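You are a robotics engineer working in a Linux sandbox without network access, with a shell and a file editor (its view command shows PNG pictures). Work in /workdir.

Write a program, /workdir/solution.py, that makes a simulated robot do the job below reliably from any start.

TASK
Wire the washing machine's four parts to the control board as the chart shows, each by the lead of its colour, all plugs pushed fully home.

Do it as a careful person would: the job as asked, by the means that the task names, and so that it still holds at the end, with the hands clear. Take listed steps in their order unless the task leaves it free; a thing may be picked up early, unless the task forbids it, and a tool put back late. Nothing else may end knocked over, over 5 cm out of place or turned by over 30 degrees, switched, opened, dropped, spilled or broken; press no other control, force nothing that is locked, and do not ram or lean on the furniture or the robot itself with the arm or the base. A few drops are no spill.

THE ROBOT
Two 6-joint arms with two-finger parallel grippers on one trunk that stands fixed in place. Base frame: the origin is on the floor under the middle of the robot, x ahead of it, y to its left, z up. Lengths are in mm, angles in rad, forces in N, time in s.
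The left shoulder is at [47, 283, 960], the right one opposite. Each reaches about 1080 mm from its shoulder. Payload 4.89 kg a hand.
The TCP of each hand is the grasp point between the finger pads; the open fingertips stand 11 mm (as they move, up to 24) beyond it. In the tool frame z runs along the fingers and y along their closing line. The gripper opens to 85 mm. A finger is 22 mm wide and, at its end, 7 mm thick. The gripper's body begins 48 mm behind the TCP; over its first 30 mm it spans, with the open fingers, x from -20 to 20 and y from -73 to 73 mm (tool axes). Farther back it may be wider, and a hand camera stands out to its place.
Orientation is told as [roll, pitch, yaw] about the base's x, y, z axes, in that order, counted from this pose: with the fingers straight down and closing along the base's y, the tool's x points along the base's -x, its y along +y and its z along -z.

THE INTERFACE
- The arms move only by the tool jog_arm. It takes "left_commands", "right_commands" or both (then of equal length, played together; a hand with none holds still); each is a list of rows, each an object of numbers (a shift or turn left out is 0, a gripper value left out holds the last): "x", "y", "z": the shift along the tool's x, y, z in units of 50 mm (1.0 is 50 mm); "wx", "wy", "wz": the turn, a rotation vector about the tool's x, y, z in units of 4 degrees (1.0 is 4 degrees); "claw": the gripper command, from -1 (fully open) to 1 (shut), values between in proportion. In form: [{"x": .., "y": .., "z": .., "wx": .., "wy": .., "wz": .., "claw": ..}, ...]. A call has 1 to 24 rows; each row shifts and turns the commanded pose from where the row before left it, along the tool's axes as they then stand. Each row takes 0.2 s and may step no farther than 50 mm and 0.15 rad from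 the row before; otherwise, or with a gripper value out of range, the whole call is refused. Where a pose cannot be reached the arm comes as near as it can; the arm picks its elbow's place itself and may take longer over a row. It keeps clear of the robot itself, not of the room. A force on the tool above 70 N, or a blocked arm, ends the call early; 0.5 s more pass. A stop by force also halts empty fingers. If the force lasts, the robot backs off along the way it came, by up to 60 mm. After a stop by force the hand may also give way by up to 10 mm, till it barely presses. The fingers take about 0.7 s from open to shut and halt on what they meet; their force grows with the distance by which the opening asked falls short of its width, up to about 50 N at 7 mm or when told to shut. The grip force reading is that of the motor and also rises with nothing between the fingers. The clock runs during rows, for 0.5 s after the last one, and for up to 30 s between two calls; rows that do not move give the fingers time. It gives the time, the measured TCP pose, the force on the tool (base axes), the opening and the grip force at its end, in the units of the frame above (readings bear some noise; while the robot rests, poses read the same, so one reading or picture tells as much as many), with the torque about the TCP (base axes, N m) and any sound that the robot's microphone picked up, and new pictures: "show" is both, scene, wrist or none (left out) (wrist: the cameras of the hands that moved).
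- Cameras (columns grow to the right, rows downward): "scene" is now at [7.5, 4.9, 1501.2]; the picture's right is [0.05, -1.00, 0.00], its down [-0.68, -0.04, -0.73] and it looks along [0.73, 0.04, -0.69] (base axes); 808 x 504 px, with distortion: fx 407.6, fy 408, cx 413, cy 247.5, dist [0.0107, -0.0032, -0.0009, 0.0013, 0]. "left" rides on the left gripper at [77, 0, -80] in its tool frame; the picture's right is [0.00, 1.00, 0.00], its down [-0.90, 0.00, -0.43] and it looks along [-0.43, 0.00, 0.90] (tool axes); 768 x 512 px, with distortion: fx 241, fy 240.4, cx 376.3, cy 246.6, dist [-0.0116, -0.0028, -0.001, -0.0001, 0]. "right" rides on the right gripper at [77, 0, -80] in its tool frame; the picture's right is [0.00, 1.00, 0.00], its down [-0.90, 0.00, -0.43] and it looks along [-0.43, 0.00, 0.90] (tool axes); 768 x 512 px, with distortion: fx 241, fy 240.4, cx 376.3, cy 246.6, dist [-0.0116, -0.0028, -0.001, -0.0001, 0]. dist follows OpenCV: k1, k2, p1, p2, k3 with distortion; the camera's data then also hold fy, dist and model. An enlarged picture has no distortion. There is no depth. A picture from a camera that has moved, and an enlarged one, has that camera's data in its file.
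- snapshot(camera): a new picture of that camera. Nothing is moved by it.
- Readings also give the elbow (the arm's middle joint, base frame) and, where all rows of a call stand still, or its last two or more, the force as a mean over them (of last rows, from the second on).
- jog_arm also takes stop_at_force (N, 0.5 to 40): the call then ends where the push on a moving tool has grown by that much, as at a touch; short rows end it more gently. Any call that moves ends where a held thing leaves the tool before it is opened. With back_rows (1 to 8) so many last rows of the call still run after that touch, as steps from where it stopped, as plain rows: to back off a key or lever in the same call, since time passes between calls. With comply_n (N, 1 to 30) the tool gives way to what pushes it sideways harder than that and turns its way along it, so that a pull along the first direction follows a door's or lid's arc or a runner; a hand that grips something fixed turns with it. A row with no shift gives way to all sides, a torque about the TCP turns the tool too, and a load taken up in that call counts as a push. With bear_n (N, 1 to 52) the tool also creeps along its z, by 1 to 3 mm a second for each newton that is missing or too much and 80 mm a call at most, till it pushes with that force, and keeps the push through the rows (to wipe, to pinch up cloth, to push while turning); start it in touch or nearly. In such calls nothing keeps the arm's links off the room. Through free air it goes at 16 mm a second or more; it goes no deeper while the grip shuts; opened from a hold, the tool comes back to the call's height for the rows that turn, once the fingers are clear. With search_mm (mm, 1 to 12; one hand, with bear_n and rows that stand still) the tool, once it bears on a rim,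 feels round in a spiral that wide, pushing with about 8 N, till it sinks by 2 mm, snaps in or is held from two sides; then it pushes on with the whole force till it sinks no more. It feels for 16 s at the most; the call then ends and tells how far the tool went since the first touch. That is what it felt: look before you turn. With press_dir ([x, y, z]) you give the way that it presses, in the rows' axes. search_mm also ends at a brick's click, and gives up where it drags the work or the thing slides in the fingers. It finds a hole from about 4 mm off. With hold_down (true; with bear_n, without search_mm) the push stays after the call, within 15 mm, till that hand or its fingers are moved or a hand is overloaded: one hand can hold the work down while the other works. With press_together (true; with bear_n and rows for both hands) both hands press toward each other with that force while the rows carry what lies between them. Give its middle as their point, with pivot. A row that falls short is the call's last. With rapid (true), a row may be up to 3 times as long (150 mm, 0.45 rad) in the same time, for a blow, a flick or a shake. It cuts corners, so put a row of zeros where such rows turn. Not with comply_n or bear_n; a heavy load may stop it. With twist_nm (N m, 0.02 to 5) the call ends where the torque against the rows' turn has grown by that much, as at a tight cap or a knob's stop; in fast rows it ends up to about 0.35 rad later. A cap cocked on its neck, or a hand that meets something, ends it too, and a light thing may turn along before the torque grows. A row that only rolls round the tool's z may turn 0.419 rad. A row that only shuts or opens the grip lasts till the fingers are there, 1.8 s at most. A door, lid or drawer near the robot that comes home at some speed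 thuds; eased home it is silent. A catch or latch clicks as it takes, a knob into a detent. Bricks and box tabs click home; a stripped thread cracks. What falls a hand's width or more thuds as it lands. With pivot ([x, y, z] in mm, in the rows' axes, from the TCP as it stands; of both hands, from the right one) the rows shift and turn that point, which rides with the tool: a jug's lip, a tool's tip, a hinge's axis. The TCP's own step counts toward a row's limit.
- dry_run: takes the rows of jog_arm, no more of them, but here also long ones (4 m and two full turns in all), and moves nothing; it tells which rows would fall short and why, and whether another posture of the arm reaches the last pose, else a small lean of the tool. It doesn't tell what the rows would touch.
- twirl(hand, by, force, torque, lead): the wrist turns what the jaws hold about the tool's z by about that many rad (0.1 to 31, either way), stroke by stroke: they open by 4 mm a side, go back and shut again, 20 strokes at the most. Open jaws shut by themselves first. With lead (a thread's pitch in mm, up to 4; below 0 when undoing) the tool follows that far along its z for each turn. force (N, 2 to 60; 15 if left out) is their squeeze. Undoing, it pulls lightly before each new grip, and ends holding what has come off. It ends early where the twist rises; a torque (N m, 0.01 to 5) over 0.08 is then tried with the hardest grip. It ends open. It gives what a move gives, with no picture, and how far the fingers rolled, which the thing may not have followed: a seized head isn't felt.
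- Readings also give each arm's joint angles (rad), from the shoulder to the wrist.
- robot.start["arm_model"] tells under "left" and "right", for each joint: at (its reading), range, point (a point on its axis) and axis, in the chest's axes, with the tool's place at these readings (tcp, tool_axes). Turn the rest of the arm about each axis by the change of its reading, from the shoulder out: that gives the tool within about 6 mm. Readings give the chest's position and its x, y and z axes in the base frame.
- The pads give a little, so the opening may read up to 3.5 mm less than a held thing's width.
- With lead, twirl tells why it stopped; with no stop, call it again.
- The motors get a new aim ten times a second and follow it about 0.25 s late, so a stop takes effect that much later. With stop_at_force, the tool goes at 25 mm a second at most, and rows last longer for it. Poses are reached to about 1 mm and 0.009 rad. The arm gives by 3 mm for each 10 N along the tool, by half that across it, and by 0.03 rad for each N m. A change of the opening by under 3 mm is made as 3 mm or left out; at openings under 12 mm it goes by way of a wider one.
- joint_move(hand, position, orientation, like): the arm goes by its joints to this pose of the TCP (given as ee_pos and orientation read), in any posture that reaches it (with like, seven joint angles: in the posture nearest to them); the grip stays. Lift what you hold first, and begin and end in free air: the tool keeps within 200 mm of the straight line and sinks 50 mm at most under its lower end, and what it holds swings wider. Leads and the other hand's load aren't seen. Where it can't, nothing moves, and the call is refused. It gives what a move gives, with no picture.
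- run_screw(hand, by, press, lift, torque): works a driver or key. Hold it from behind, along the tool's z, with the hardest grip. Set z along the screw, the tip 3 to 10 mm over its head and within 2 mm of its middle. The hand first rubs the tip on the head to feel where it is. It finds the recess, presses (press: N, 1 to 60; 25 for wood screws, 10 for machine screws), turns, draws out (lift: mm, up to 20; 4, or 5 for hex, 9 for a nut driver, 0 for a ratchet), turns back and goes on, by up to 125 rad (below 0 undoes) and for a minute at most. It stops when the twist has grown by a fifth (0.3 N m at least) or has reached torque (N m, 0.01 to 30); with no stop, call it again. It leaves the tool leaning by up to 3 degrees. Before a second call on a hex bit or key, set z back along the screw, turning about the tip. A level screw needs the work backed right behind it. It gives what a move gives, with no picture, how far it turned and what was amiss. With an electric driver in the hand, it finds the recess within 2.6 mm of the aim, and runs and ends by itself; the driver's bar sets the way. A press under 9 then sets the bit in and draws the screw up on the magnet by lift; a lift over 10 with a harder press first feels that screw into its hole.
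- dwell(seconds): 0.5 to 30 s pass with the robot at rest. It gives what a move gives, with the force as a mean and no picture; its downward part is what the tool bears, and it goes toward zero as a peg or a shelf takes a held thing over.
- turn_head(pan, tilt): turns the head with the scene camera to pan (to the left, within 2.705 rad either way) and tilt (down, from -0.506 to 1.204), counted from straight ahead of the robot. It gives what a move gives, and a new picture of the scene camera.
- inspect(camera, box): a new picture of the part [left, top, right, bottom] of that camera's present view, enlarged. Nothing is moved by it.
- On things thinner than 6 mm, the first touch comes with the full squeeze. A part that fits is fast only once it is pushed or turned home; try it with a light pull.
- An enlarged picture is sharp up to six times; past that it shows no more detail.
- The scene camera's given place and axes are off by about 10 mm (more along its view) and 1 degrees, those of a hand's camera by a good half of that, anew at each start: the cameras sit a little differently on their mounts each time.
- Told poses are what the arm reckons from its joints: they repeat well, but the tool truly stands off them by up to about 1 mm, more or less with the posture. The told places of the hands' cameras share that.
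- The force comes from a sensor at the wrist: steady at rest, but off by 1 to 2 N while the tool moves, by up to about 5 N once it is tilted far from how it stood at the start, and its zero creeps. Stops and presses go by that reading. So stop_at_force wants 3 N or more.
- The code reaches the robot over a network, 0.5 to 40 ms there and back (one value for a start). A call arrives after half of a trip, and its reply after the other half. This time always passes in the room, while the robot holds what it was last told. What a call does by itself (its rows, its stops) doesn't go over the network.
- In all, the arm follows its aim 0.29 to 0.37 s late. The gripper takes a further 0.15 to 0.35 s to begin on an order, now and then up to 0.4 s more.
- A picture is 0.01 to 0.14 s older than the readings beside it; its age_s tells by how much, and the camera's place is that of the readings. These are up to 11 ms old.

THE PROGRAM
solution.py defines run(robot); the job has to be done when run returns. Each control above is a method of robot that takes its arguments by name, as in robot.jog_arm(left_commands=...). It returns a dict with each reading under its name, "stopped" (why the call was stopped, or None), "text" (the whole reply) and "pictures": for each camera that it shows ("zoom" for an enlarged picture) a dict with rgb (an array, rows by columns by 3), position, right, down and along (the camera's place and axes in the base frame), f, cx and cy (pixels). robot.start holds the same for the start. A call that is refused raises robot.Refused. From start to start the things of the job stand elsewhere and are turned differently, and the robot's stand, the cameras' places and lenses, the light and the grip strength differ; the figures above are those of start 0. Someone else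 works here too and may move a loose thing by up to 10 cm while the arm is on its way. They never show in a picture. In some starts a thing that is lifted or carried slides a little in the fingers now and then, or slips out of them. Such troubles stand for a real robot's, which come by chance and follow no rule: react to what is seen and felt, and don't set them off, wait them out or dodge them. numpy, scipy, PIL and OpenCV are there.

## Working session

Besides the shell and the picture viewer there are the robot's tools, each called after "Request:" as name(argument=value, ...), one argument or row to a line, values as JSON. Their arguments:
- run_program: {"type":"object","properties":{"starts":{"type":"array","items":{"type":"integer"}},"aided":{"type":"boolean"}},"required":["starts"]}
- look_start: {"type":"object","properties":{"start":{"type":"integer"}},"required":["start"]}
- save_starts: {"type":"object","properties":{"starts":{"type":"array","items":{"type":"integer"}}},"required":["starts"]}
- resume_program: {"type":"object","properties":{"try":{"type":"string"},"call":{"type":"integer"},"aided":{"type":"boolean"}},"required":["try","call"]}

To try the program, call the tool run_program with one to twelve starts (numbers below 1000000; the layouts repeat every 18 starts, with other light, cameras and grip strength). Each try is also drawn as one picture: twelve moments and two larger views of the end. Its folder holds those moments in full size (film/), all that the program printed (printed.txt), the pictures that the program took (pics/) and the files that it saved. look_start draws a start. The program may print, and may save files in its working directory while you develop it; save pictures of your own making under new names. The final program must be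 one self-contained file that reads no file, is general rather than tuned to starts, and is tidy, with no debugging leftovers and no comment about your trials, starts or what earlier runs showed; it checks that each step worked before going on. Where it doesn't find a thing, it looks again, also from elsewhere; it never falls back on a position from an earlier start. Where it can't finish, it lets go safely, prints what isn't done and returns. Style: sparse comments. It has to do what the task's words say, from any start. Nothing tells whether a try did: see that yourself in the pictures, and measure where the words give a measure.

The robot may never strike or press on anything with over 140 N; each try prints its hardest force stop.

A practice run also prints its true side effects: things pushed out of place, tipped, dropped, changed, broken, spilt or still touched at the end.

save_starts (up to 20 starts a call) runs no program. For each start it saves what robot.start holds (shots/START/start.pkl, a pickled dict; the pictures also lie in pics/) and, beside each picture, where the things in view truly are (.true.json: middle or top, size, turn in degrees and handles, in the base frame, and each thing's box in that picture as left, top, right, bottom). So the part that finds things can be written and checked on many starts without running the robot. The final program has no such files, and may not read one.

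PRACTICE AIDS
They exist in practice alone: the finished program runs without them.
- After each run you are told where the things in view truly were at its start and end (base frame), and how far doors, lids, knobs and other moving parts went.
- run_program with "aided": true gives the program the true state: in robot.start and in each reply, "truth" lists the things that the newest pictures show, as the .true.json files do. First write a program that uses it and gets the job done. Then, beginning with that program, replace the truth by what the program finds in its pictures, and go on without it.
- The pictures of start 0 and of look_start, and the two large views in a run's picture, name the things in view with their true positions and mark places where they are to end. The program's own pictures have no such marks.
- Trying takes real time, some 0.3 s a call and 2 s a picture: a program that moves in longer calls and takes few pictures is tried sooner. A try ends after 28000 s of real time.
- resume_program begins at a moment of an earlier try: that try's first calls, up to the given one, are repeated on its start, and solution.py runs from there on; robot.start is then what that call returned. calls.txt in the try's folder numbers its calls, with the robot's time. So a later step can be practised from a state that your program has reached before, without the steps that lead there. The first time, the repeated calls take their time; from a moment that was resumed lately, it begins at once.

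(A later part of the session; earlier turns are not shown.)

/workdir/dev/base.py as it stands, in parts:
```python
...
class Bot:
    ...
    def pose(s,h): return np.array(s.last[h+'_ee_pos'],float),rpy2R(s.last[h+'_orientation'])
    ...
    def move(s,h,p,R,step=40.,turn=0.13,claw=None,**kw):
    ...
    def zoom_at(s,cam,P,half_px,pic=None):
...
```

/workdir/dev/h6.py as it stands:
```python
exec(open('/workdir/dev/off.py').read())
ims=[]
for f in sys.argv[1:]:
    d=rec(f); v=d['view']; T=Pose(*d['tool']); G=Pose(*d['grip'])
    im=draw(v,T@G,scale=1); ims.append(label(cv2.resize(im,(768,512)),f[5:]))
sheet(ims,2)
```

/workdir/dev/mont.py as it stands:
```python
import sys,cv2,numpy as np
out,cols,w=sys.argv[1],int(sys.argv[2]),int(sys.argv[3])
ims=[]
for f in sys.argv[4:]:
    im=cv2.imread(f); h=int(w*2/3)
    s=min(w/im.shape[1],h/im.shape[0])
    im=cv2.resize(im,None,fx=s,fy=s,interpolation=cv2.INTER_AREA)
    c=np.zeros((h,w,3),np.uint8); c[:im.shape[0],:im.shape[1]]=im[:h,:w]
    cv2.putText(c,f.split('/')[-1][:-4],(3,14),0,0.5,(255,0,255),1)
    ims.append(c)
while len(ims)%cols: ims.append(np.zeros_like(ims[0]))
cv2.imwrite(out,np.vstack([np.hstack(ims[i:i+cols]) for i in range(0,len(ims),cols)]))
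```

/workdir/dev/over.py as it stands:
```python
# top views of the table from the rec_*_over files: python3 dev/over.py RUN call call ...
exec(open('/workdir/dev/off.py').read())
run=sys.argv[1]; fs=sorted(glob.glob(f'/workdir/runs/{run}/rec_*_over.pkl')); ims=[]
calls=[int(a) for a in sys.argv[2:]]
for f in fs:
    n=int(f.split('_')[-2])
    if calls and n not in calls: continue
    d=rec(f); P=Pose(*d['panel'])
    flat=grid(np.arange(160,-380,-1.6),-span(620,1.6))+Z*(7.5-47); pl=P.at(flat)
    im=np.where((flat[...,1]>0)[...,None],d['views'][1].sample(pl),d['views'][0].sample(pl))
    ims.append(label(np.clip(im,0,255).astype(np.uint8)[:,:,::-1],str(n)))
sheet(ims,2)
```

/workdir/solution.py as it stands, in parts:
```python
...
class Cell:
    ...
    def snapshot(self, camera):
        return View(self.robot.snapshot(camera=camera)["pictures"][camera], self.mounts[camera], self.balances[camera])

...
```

```bash
cd /workdir && python3 dev/sum.py runs/020_start26 | cut -c1-300 | sed -n '2,9p'; python3 dev/over.py 020_start20 112 132 151 170 191 244 263 337 371; cp v/a.png v/b.png; python3 dev/over.py 020_start26 $(ls runs/020_start26/*over* | sed 's/.*rec_0*\([0-9]*\)_over.pkl/\1/' | sed -n '4,8p') 343 397 416 442;  python3 - <<'EOF'
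import cv2,numpy as np
a,b=cv2.imread('/workdir/v/a.png'),cv2.imread('/workdir/v/b.png')
def t(a):
    h=a.shape[0]//5; w=a.shape[1]//2
    return [cv2.resize(a[i*h:i*h+h-60,j*w:j*w+w],None,fx=.8,fy=.8,interpolation=cv2.INTER_AREA) for i in range(5) for j in range(2)][:9]
ims=t(b)+t(a)
cv2.imwrite('/workdir/v/a.png',np.vstack([np.hstack(ims[i:i+3]) for i in range(0,18,3)]))
EOF
```

```text
@38 b (-161,34,8|-83,-0,0)0.70 3.0 r46w18 4 la0.85 o18.1 mg0.77 e-7 b30 <snap>
@66 b (-159,215,8|126,0,0)0.69 2.3 l58w18 1 la0.82 o18.1 mg0.71 e-7 b30 <snap>
@92 r (-101,-58,8|89,0,-1)0.69 6.0 l15w18 (-160,360,8|93,-0,0) la0.76[-0.1, -1.8] o18.1
@114 r (-124,19,8|-85,-0,1)0.69 2.5 r40w18 3 la0.84 o18.1 <thud> STOP@129(the held thing left the tool; the comman) !! the plug has slipped out of the fingers
@133 r (-177,5,8|-93,0,1)0.70 2.3 r46w18 3 la0.87[-1.0, -1.6] o18.1 mg0.78 e-7 b30 <snap>
@160 r (-134,278,8|119,0,0)0.65 1.1 l58w18 0 la0.82[0.7, -1.7] o18.1 mg0.71 e-6 b30 <snap>
@186 y (-139,-51,8|90,0,-0)0.75 5.2 l15w18 (-160,80,8|92,-0,0) la0.77[0.1, -2.1] o18.1
@207 y (-159,81,8|95,0,-0)0.69 3.8 l58w18 2 la0.79[-0.2, -1.6] o18.1 tip-6 mg0.64 STOP@226 e-3True[0.3, -1.8] b30 b38 b52 BACK [ 0.8 -0.2 12. ] open 8.4 g2:8.68/0.37 g2:None/0.24 g2:None/0.21 !! the yellow plug hasn't gone home
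```

View /workdir/v/a.png

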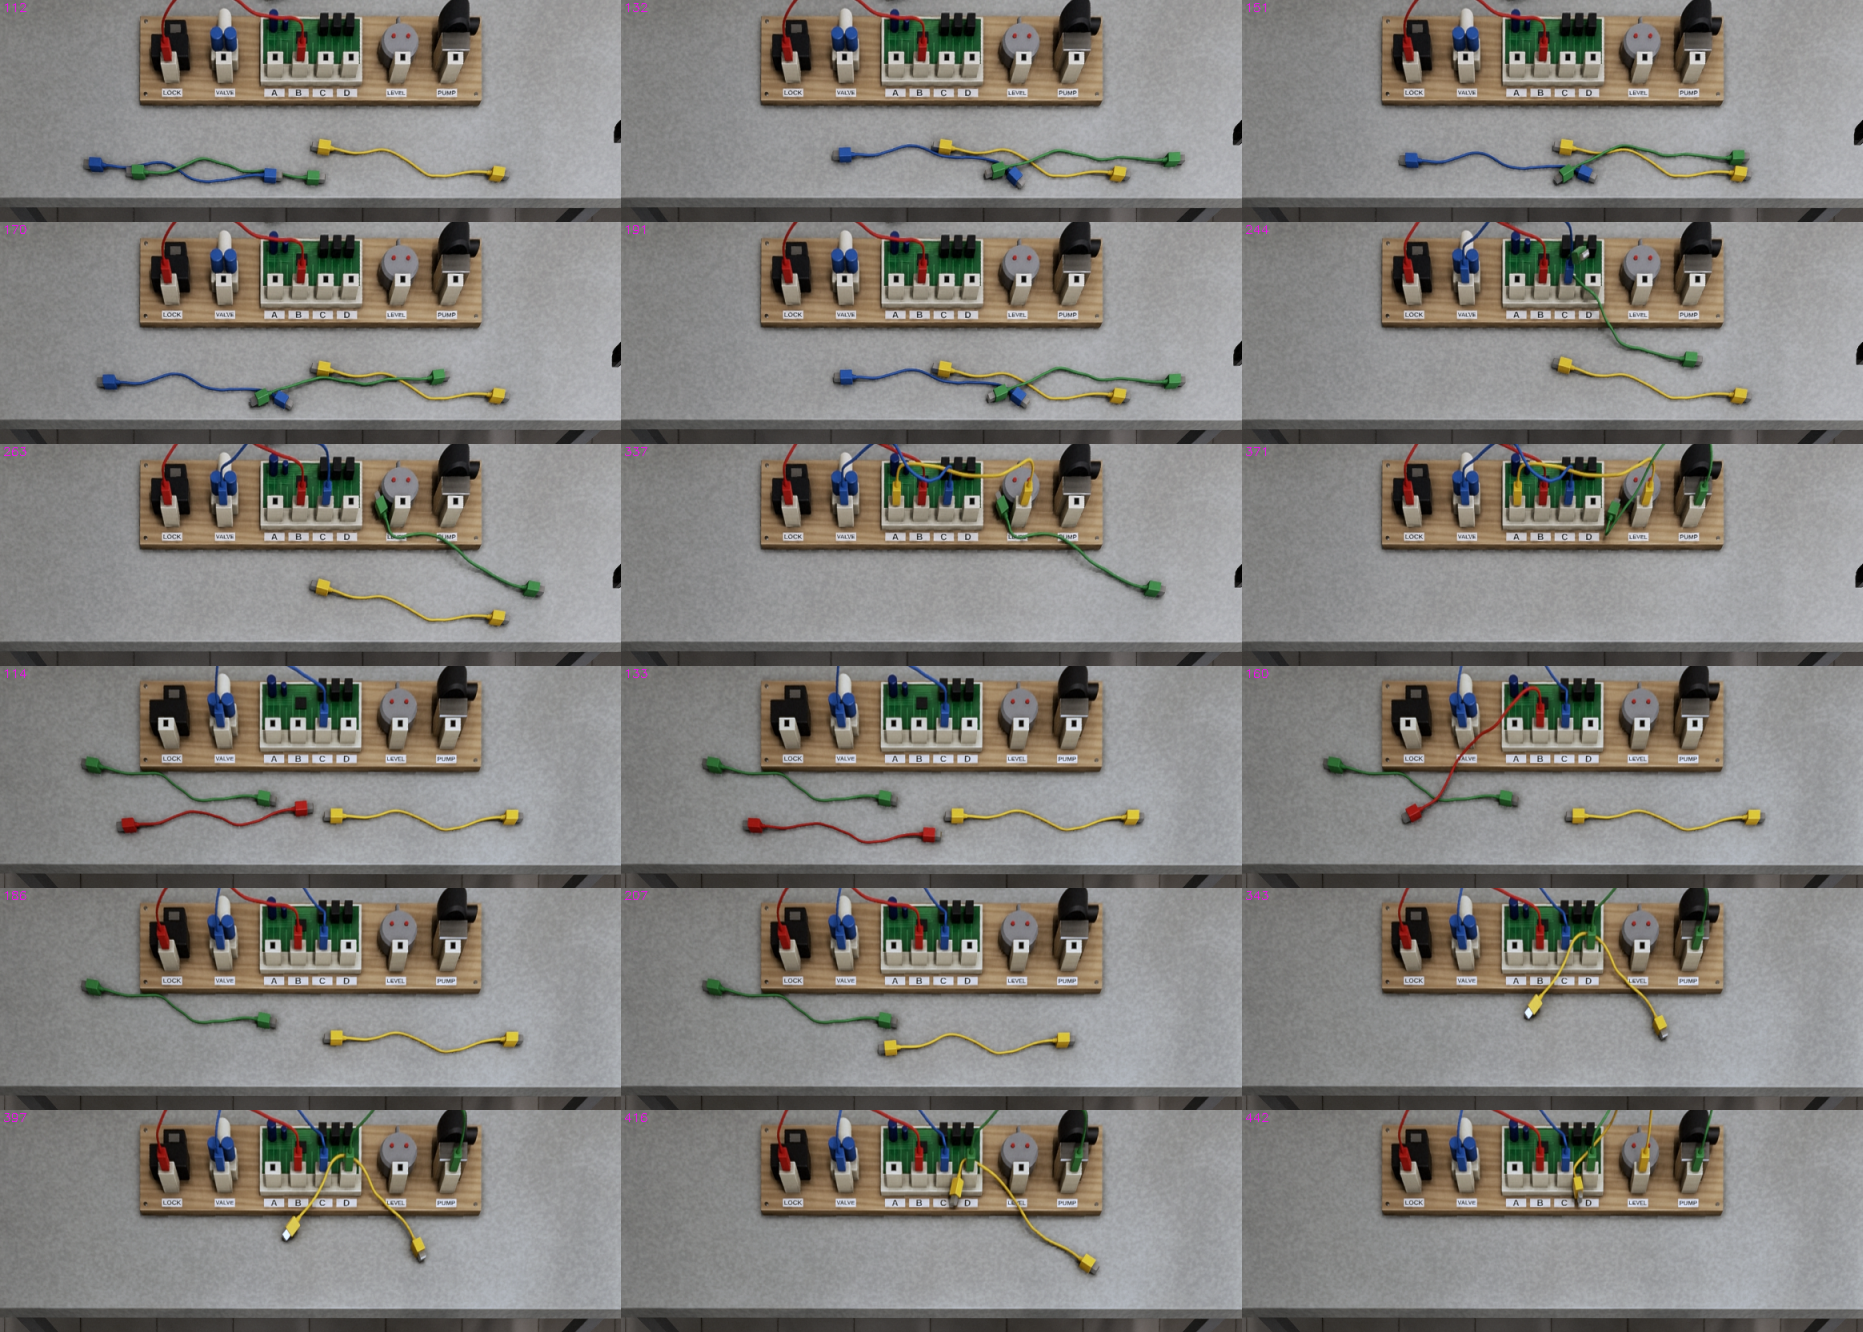

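```bash
cd /workdir && awk '/^\[36[0-9] /,/^\[39[0-9] /' runs/020_start22/trace.txt | cut -c1-130 | head -24; awk '/^\[22[0-9] /,/^\[24[0-9] /' runs/020_start26/trace.txt | cut -c1-150 | head -9; cat dev/base.py | head -60; ls runs/020_start26/rec_22*
```

```text
[362 808s] pick  -> r36fw18 open 18.0 F 41.6 dgrip [-0.1 -0.  -0. ]
[365 815s] measure_grip  -> [-1.6  0.  26.4] -54.0 => [-1.6  0.4 27.1] -54.3 0.74 open 18.0 
[368 823s] enter  -> True tip [-0.4  0.6 -8.6] spare 131
      [369] 30 [839.9 -54.2 813.9] F [-7.2  0.8 27.3] o 18.0 heard: snap
      [372]  [822.6 -70.7 829.4] F [3.5 2.  0.8] o 27.5 stopped in row 11 (right hand): the force on the tool changed by as much a
      [373]  [820.7 -71.1 829.4] F [ 7.   1.8 -0.9] o 28.0 stopped in row 4 (right hand): the force on the tool changed by as much
      [374]  [740.4 -68.8 852.4] F [ 1.2  2.1 -4.2] o 26.8 stopped in row 24 (right hand): the force on the tool changed by as muc
      [375]  [740.2 -68.2 857.9] F [ 2.5  1.7 -6.9] o 26.8 stopped in row 4 (right hand): the force on the tool changed by as much
      [376]  [738.  -67.  867.5] F [ 3.3  0.3 -8.3] o 26.8 stopped in row 6 (right hand): the force on the tool changed by as much
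[376 840s] push_home  -> 4 snap True
      [377]  [739.  -64.1 888.9] F [  5.6  -1.1 -18.1] o 26.8 stopped in row 4 (right hand): the force on the tool passed its limi
[377 842s] is_home TROUBLE the right hand can't get to [ 500. -520. 1000.]
PRINT the right hand can't get to [ 500. -520. 1000.]
      [378]  [727.3 -63.5 883.8] F [ 2.8  0.7 -7.8] o 26.8 stopped in row 6 (right hand): the force on the tool changed by as much
      [379]  [736.  -61.8 904.5] F [  5.9  -0.9 -19.4] o 26.8 stopped in row 4 (right hand): the force on the tool passed its limi
PRINT the right hand can't get to [ 500. -520. 1000.]
      [380]  [743.6 -58.9 915.2] F [  4.6  -0.9 -21.7] o 26.8 stopped in row 3 (right hand): the force on the tool passed its limi
[380 848s] is_home TROUBLE the right hand can't get to [ 500. -520. 1000.]
PRINT the right hand can't get to [ 500. -520. 1000.]
      [381]  [728.7 -58.2 911.7] F [  4.8  -1.1 -13.2] o 27.2 stopped in row 6 (right hand): the force on the tool changed by as m
      [382]  [747.  -54.4 924.8] F [  2.9   3.1 -21.8] o 26.8 stopped in row 4 (right hand): the force on the tool passed its limi
PRINT the right hand can't get to [ 500. -520. 1000.]
      [383]  [743.9 -58.1 917.6] F [-0.8  0.2 -1.5] o 26.8 heard: pop / stopped in row 6 (right hand): the force on the tool passe
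[383 854s] is_home TROUBLE the right hand can't get to [ 500. -520. 1000.]
[220 513s] pick  -> l58w18 open 18.1 F 40.8 dgrip [-0.  -0.   0.4]
[223 519s] measure_grip  -> [-3.8 -0.  26. ] 32.0 => [-2.8  1.2 26.7] 25.7 0.64 open 18.1 
      [226]  [840.   74.4 831.3] F [ 0.4 -0.8  0.7] o 18.1 stopped in row 10 (left hand): the force on the tool changed by as much as was asked; the 
[226 528s] enter  -> True tip [ 0.3 -1.8 -3.4] spare 105
      [227] 30 [840.8  75.4 828.6] F [-5.5  0.7 28.6] o 18.1 
      [228] 38 [840.7  75.3 825.8] F [-8.2  1.3 36. ] o 18.1 
      [233] 52 [843.7  61.9 824.2] F [-0.2 -1.8 41. ] o 8.4 
[234 543s] press_on_back  -> corner [ 0.8 -0.2 12. ] open 8.4
[239 559s] gap_under  -> 2 8.68 0.37
import math, pickle, time
import numpy as np, cv2
from scipy.spatial.transform import Rotation as Rot
R0=np.diag([-1.,1.,-1.])
def rpy2R(o): return Rot.from_euler('xyz',o).as_matrix()@R0
def R2rpy(R): return Rot.from_matrix(R@R0).as_euler('xyz')
def rot(axis,deg):
    a=np.array(axis,float); return Rot.from_rotvec(a/np.linalg.norm(a)*math.radians(deg)).as_matrix()
X,Y,Z=np.eye(3)
class Bot:
    def __init__(s,robot):
        s.r=robot; s.last=robot.start; s.cmd={h:s.pose(h) for h in ('left','right')}; s.quiet=False
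    def pose(s,h): return np.array(s.last[h+'_ee_pos'],float),rpy2R(s.last[h+'_orientation'])
    def rows(s,h,p,R,step=40.,turn=0.13,claw=None,frm=None):
        p0,Rs=frm or s.cmd[h]
        p=np.array(p,float)
        w=Rot.from_matrix(Rs.T@R).as_rotvec()
        n=max(1,int(math.ceil(max(np.linalg.norm(p-p0)/step,np.linalg.norm(w)/turn))))
        out=[]
        for i in range(n):
            Ri=Rs@Rot.from_rotvec(w*i/n).as_matrix()
            d=Ri.T@(p-p0)/n/50; ww=np.degrees(w/n)/4
            r=dict(x=d[0],y=d[1],z=d[2],wx=ww[0],wy=ww[1],wz=ww[2])
            r={k:float(v) for k,v in r.items()}
            if claw is not None: r['claw']=claw
            out.append(r)
        return out
    def move(s,h,p,R,step=40.,turn=0.13,claw=None,**kw):
        rows=s.rows(h,p,R,step,turn,claw)
        for i in range(0,len(rows),24):
            s.last=s.r.jog_arm(**{h+'_commands':rows[i:i+24]},**kw)
            if s.last['stopped']: break
        q,Q=s.pose(h)
        s.cmd[h]=(q,Q) if s.last['stopped'] else (np.array(p,float),R)
        if not s.quiet: print(h,'->',np.round(p,1),'err',np.round(q-p,1),np.round(np.degrees(Rot.from_matrix(Q@R.T).as_rotvec()),2),'F',s.last[h+'_wrist_force'],'t',s.last['clock'],s.last['stopped'] or '')
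        return s.last
    def claw(s,h,c,n=1,**kw):
        s.last=s.r.jog_arm(**{h+'_commands':[{'claw':c}]*n},**kw)
        print(h,'claw',c,s.last[h+'_opening'],s.last[h+'_finger_force'],s.last[h+'_wrist_force'])
        return s.last
    def zoom_at(s,cam,P,half_px,pic=None):
        pic=pic or s.r.snapshot(camera=cam)['pictures'][cam]
        d=np.array(P,float)-pic['position']
        u=pic['cx']+pic['f']*(d@pic['right'])/(d@pic['along']); v=pic['cy']+pic['f']*(d@pic['down'])/(d@pic['along'])
        H,W=pic['rgb'].shape[:2]
        hx=half_px; hy=half_px*H/W
        u=min(max(u,hx),W-hx); v=min(max(v,hy),H-hy)
        return s.r.inspect(camera=cam,box=[int(u-hx),int(v-hy),int(u+hx),int(v+hy)])

def grasp_pose(c,n,a,back=13.,clear=1.):
    n=np.array(n,float); a=math.radians(a)
    z=n*math.sin(a)-Z*math.cos(a); x=n*math.cos(a)+Z*math.sin(a)
    R=np.c_[x,np.cross(z,x),z]
    corner=np.array([c[0],c[1],740+clear])+n*(12-back)
    return corner+11*x-23.5*z,R
def extra(r):
    return [l for l in r['text'].split('\n') if not l.startswith(('left_','right_','chest','head','clock','left joints','right joints'))]
runs/020_start26/rec_223_held.pkl
```

```bash
cd /workdir && cat > dev/x1.py <<'EOF'
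def run(robot):
    b=Bot(robot); b.quiet=True
    pic=robot.snapshot(camera='scene')['pictures']['scene']
    def shot(): b.zoom_at('scene',[830,-100,850],110,pic)
    shot(); p,R=b.pose('right')
    b.move('right',p+[0,0,24],R,5,stop_at_force=8); shot()
    b.move('right',p+[-45,0,24],R,5,stop_at_force=8); shot()
    b.move('right',p+[-85,0,24],R,5,stop_at_force=8); shot()
EOF
cat dev/base.py dev/x1.py > solution.py; python3 dev/h6.py runs/020_start26/rec_223_held.pkl; cp v/a.png v/b.png
```

```text
(no output)
```

Request:
resume_program(
  try="020_start22",
  call=373,
)

```text
start 22: the program ran to its end; ended at 838 s after 8 calls; force stops 0; side effects: yellow washer lead is still touched; picture: runs/021_start22/film.png
truly, at the start (base frame, mm): red lead middle [784.0, -266.0, 743.0]; red plug middle [753.0, -92.0, 747.0], turned 10.0 degrees; red plug middle [816.0, -439.0, 747.0], turned -170.0 degrees; blue lead middle [741.0, 272.0, 743.0]; blue plug middle [805.0, 437.0, 747.0], turned -21.0 degrees; blue plug middle [677.0, 108.0, 747.0], turned 159.0 degrees; yellow lead middle [715.0, -313.0, 743.0]; yellow plug middle [670.0, -142.0, 747.0], turned 15.0 degrees; yellow plug middle [760.0, -484.0, 747.0], turned -165.0 degrees; green lead middle [712.0, 131.0, 744.0]; green plug middle [712.0, 308.0, 748.0], turned -1.0 degrees; green plug middle [712.0, -45.0, 747.0], turned 180.0 degrees
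truly, at the end (base frame, mm): red lead middle [852.0, 142.0, 859.0]; red plug middle [840.0, 265.0, 796.0], turned 0.0 degrees; red plug middle [840.0, 14.0, 796.0], turned 180.0 degrees; blue lead middle [821.0, 54.0, 872.0]; blue plug middle [840.0, 160.0, 796.0], turned 0.0 degrees; blue plug middle [840.0, -35.0, 796.0], turned -180.0 degrees; yellow lead middle [818.0, -71.0, 863.0]; yellow plug middle [840.0, 61.0, 796.0], turned -1.0 degrees; yellow plug middle [840.0, -180.0, 796.0], turned -180.0 degrees; green lead middle [867.0, -190.0, 861.0]; green plug middle [839.0, -82.0, 796.0], turned 0.0 degrees; green plug middle [840.0, -280.0, 796.0], turned 180.0 degrees; wiring chart middle [1150.0, 70.0, 873.0], turned -80.0 degrees
```

```bash
cd /workdir && ls runs/021_start22/pics/*.png | tail -5; python3 dev/mont.py v/a.png 2 800 $(ls runs/021_start22/pics/*zoom*.png | tail -4 | sed -n '1p;3p;4p') v/b.png
```

```text
runs/021_start22/pics/421_scene.png
runs/021_start22/pics/422_zoom.png
runs/021_start22/pics/424_zoom.png
runs/021_start22/pics/426_zoom.png
runs/021_start22/pics/428_zoom.png
```

View /workdir/v/a.png

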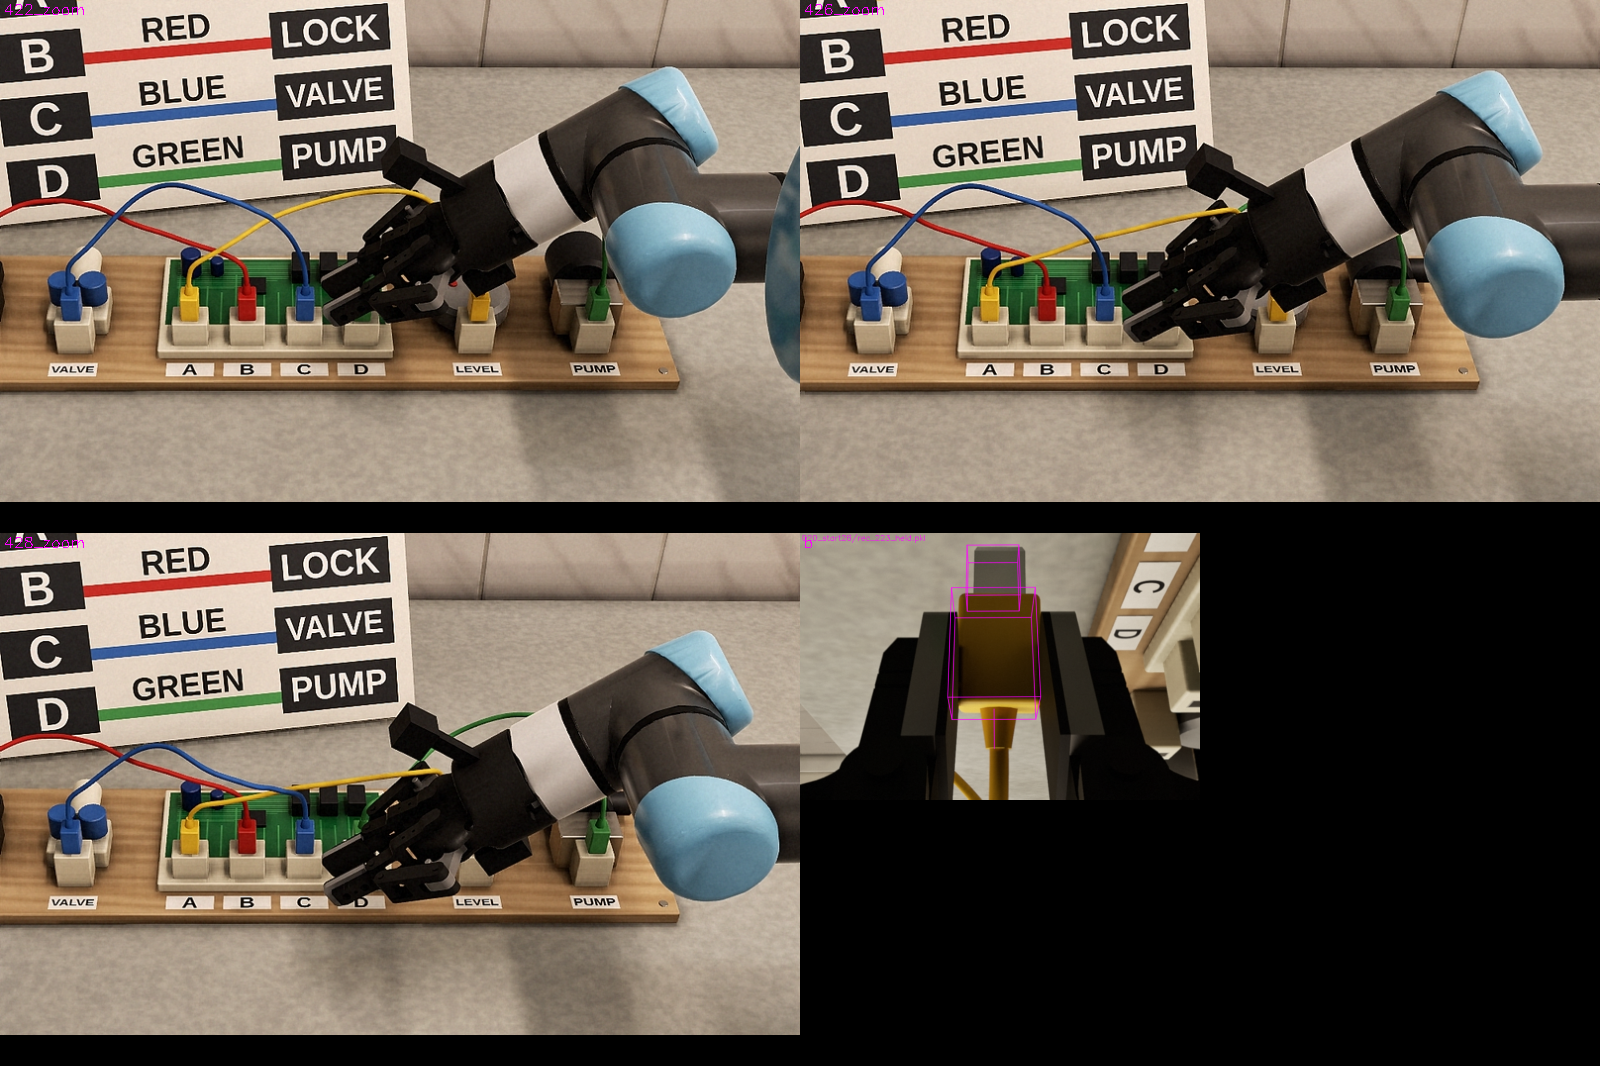

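```bash
cd /workdir && cat > dev/x1.py <<'EOF'
def run(robot):
    b=Bot(robot)
    pic=robot.snapshot(camera='scene')['pictures']['scene']
    def shot(): b.zoom_at('scene',[830,-100,850],110,pic)
    p,R=b.pose('right')
    b.move('right',p+[0,0,24],R,5,stop_at_force=8)
    b.move('right',p+[-65,0,24],R,5,stop_at_force=8)
    b.move('right',p+[-65,0,-15],R,5,stop_at_force=8); shot()
    b.move('right',p+[-70,0,-45],R,5,stop_at_force=8); shot()
    b.move('right',p+[-100,0,-45],R,5,stop_at_force=8); shot()
    b.move('right',p+[-130,0,-45],R,5,stop_at_force=8); shot()
EOF
cat dev/base.py dev/x1.py > solution.py
```

```text
(no output)
```

Request:
resume_program(
  try="020_start22",
  call=373,
)

```text
start 22: the program ran to its end; ended at 844 s after 11 calls; force stops 0; side effects: none; picture: runs/022_start22/film.png
truly, at the start (base frame, mm): red lead middle [784.0, -266.0, 743.0]; red plug middle [753.0, -92.0, 747.0], turned 10.0 degrees; red plug middle [816.0, -439.0, 747.0], turned -170.0 degrees; blue lead middle [741.0, 272.0, 743.0]; blue plug middle [805.0, 437.0, 747.0], turned -21.0 degrees; blue plug middle [677.0, 108.0, 747.0], turned 159.0 degrees; yellow lead middle [715.0, -313.0, 743.0]; yellow plug middle [670.0, -142.0, 747.0], turned 15.0 degrees; yellow plug middle [760.0, -484.0, 747.0], turned -165.0 degrees; green lead middle [712.0, 131.0, 744.0]; green plug middle [712.0, 308.0, 748.0], turned -1.0 degrees; green plug middle [712.0, -45.0, 747.0], turned 180.0 degrees
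truly, at the end (base frame, mm): red lead middle [855.0, 142.0, 859.0]; red plug middle [840.0, 265.0, 796.0], turned 0.0 degrees; red plug middle [840.0, 14.0, 796.0], turned 180.0 degrees; blue lead middle [839.0, 56.0, 878.0]; blue plug middle [840.0, 160.0, 796.0], turned 0.0 degrees; blue plug middle [840.0, -35.0, 796.0], turned -180.0 degrees; yellow lead middle [847.0, -66.0, 865.0]; yellow plug middle [840.0, 61.0, 796.0], turned -1.0 degrees; yellow plug middle [840.0, -180.0, 796.0], turned 180.0 degrees; green lead middle [867.0, -190.0, 860.0]; green plug middle [839.0, -82.0, 796.0], turned 0.0 degrees; green plug middle [840.0, -280.0, 796.0], turned 180.0 degrees
right -> [821.  -71.2 853.4] err [-2.6  1.1 -1.4] [ 0.45  0.43 -0.42] F [-3.1, 0.0, -4.1] t 833.1 
right -> [756.  -71.2 853.4] err [-2.5  2.7 -0.3] [0.39 0.7  0.01] F [0.2, 0.1, -3.5] t 836.3 
right -> [756.  -71.2 814.4] err [-2.3  1.6  1. ] [-0.06  0.17 -0.23] F [-1.7, 1.8, 1.1] t 838.5 
right -> [751.  -71.2 784.4] err [-2.3  1.8  0.3] [-0.06  0.17 -0.23] F [-2.5, 1.2, 1.3] t 840.6 
right -> [721.  -71.2 784.4] err [-2.5  1.9  1.4] [-0.06  0.17 -0.23] F [-1.8, 1.1, 1.5] t 842.5 
right -> [691.  -71.2 784.4] err [-1.9  2.1  1.5] [-0.06  0.1  -0.26] F [-1.9, 1.1, 0.5] t 844.4
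```

```bash
cd /workdir && python3 dev/mont.py v/a.png 2 640 $(ls runs/022_start22/pics/*zoom*.png | tail -4)
```

```text
(no output)
```

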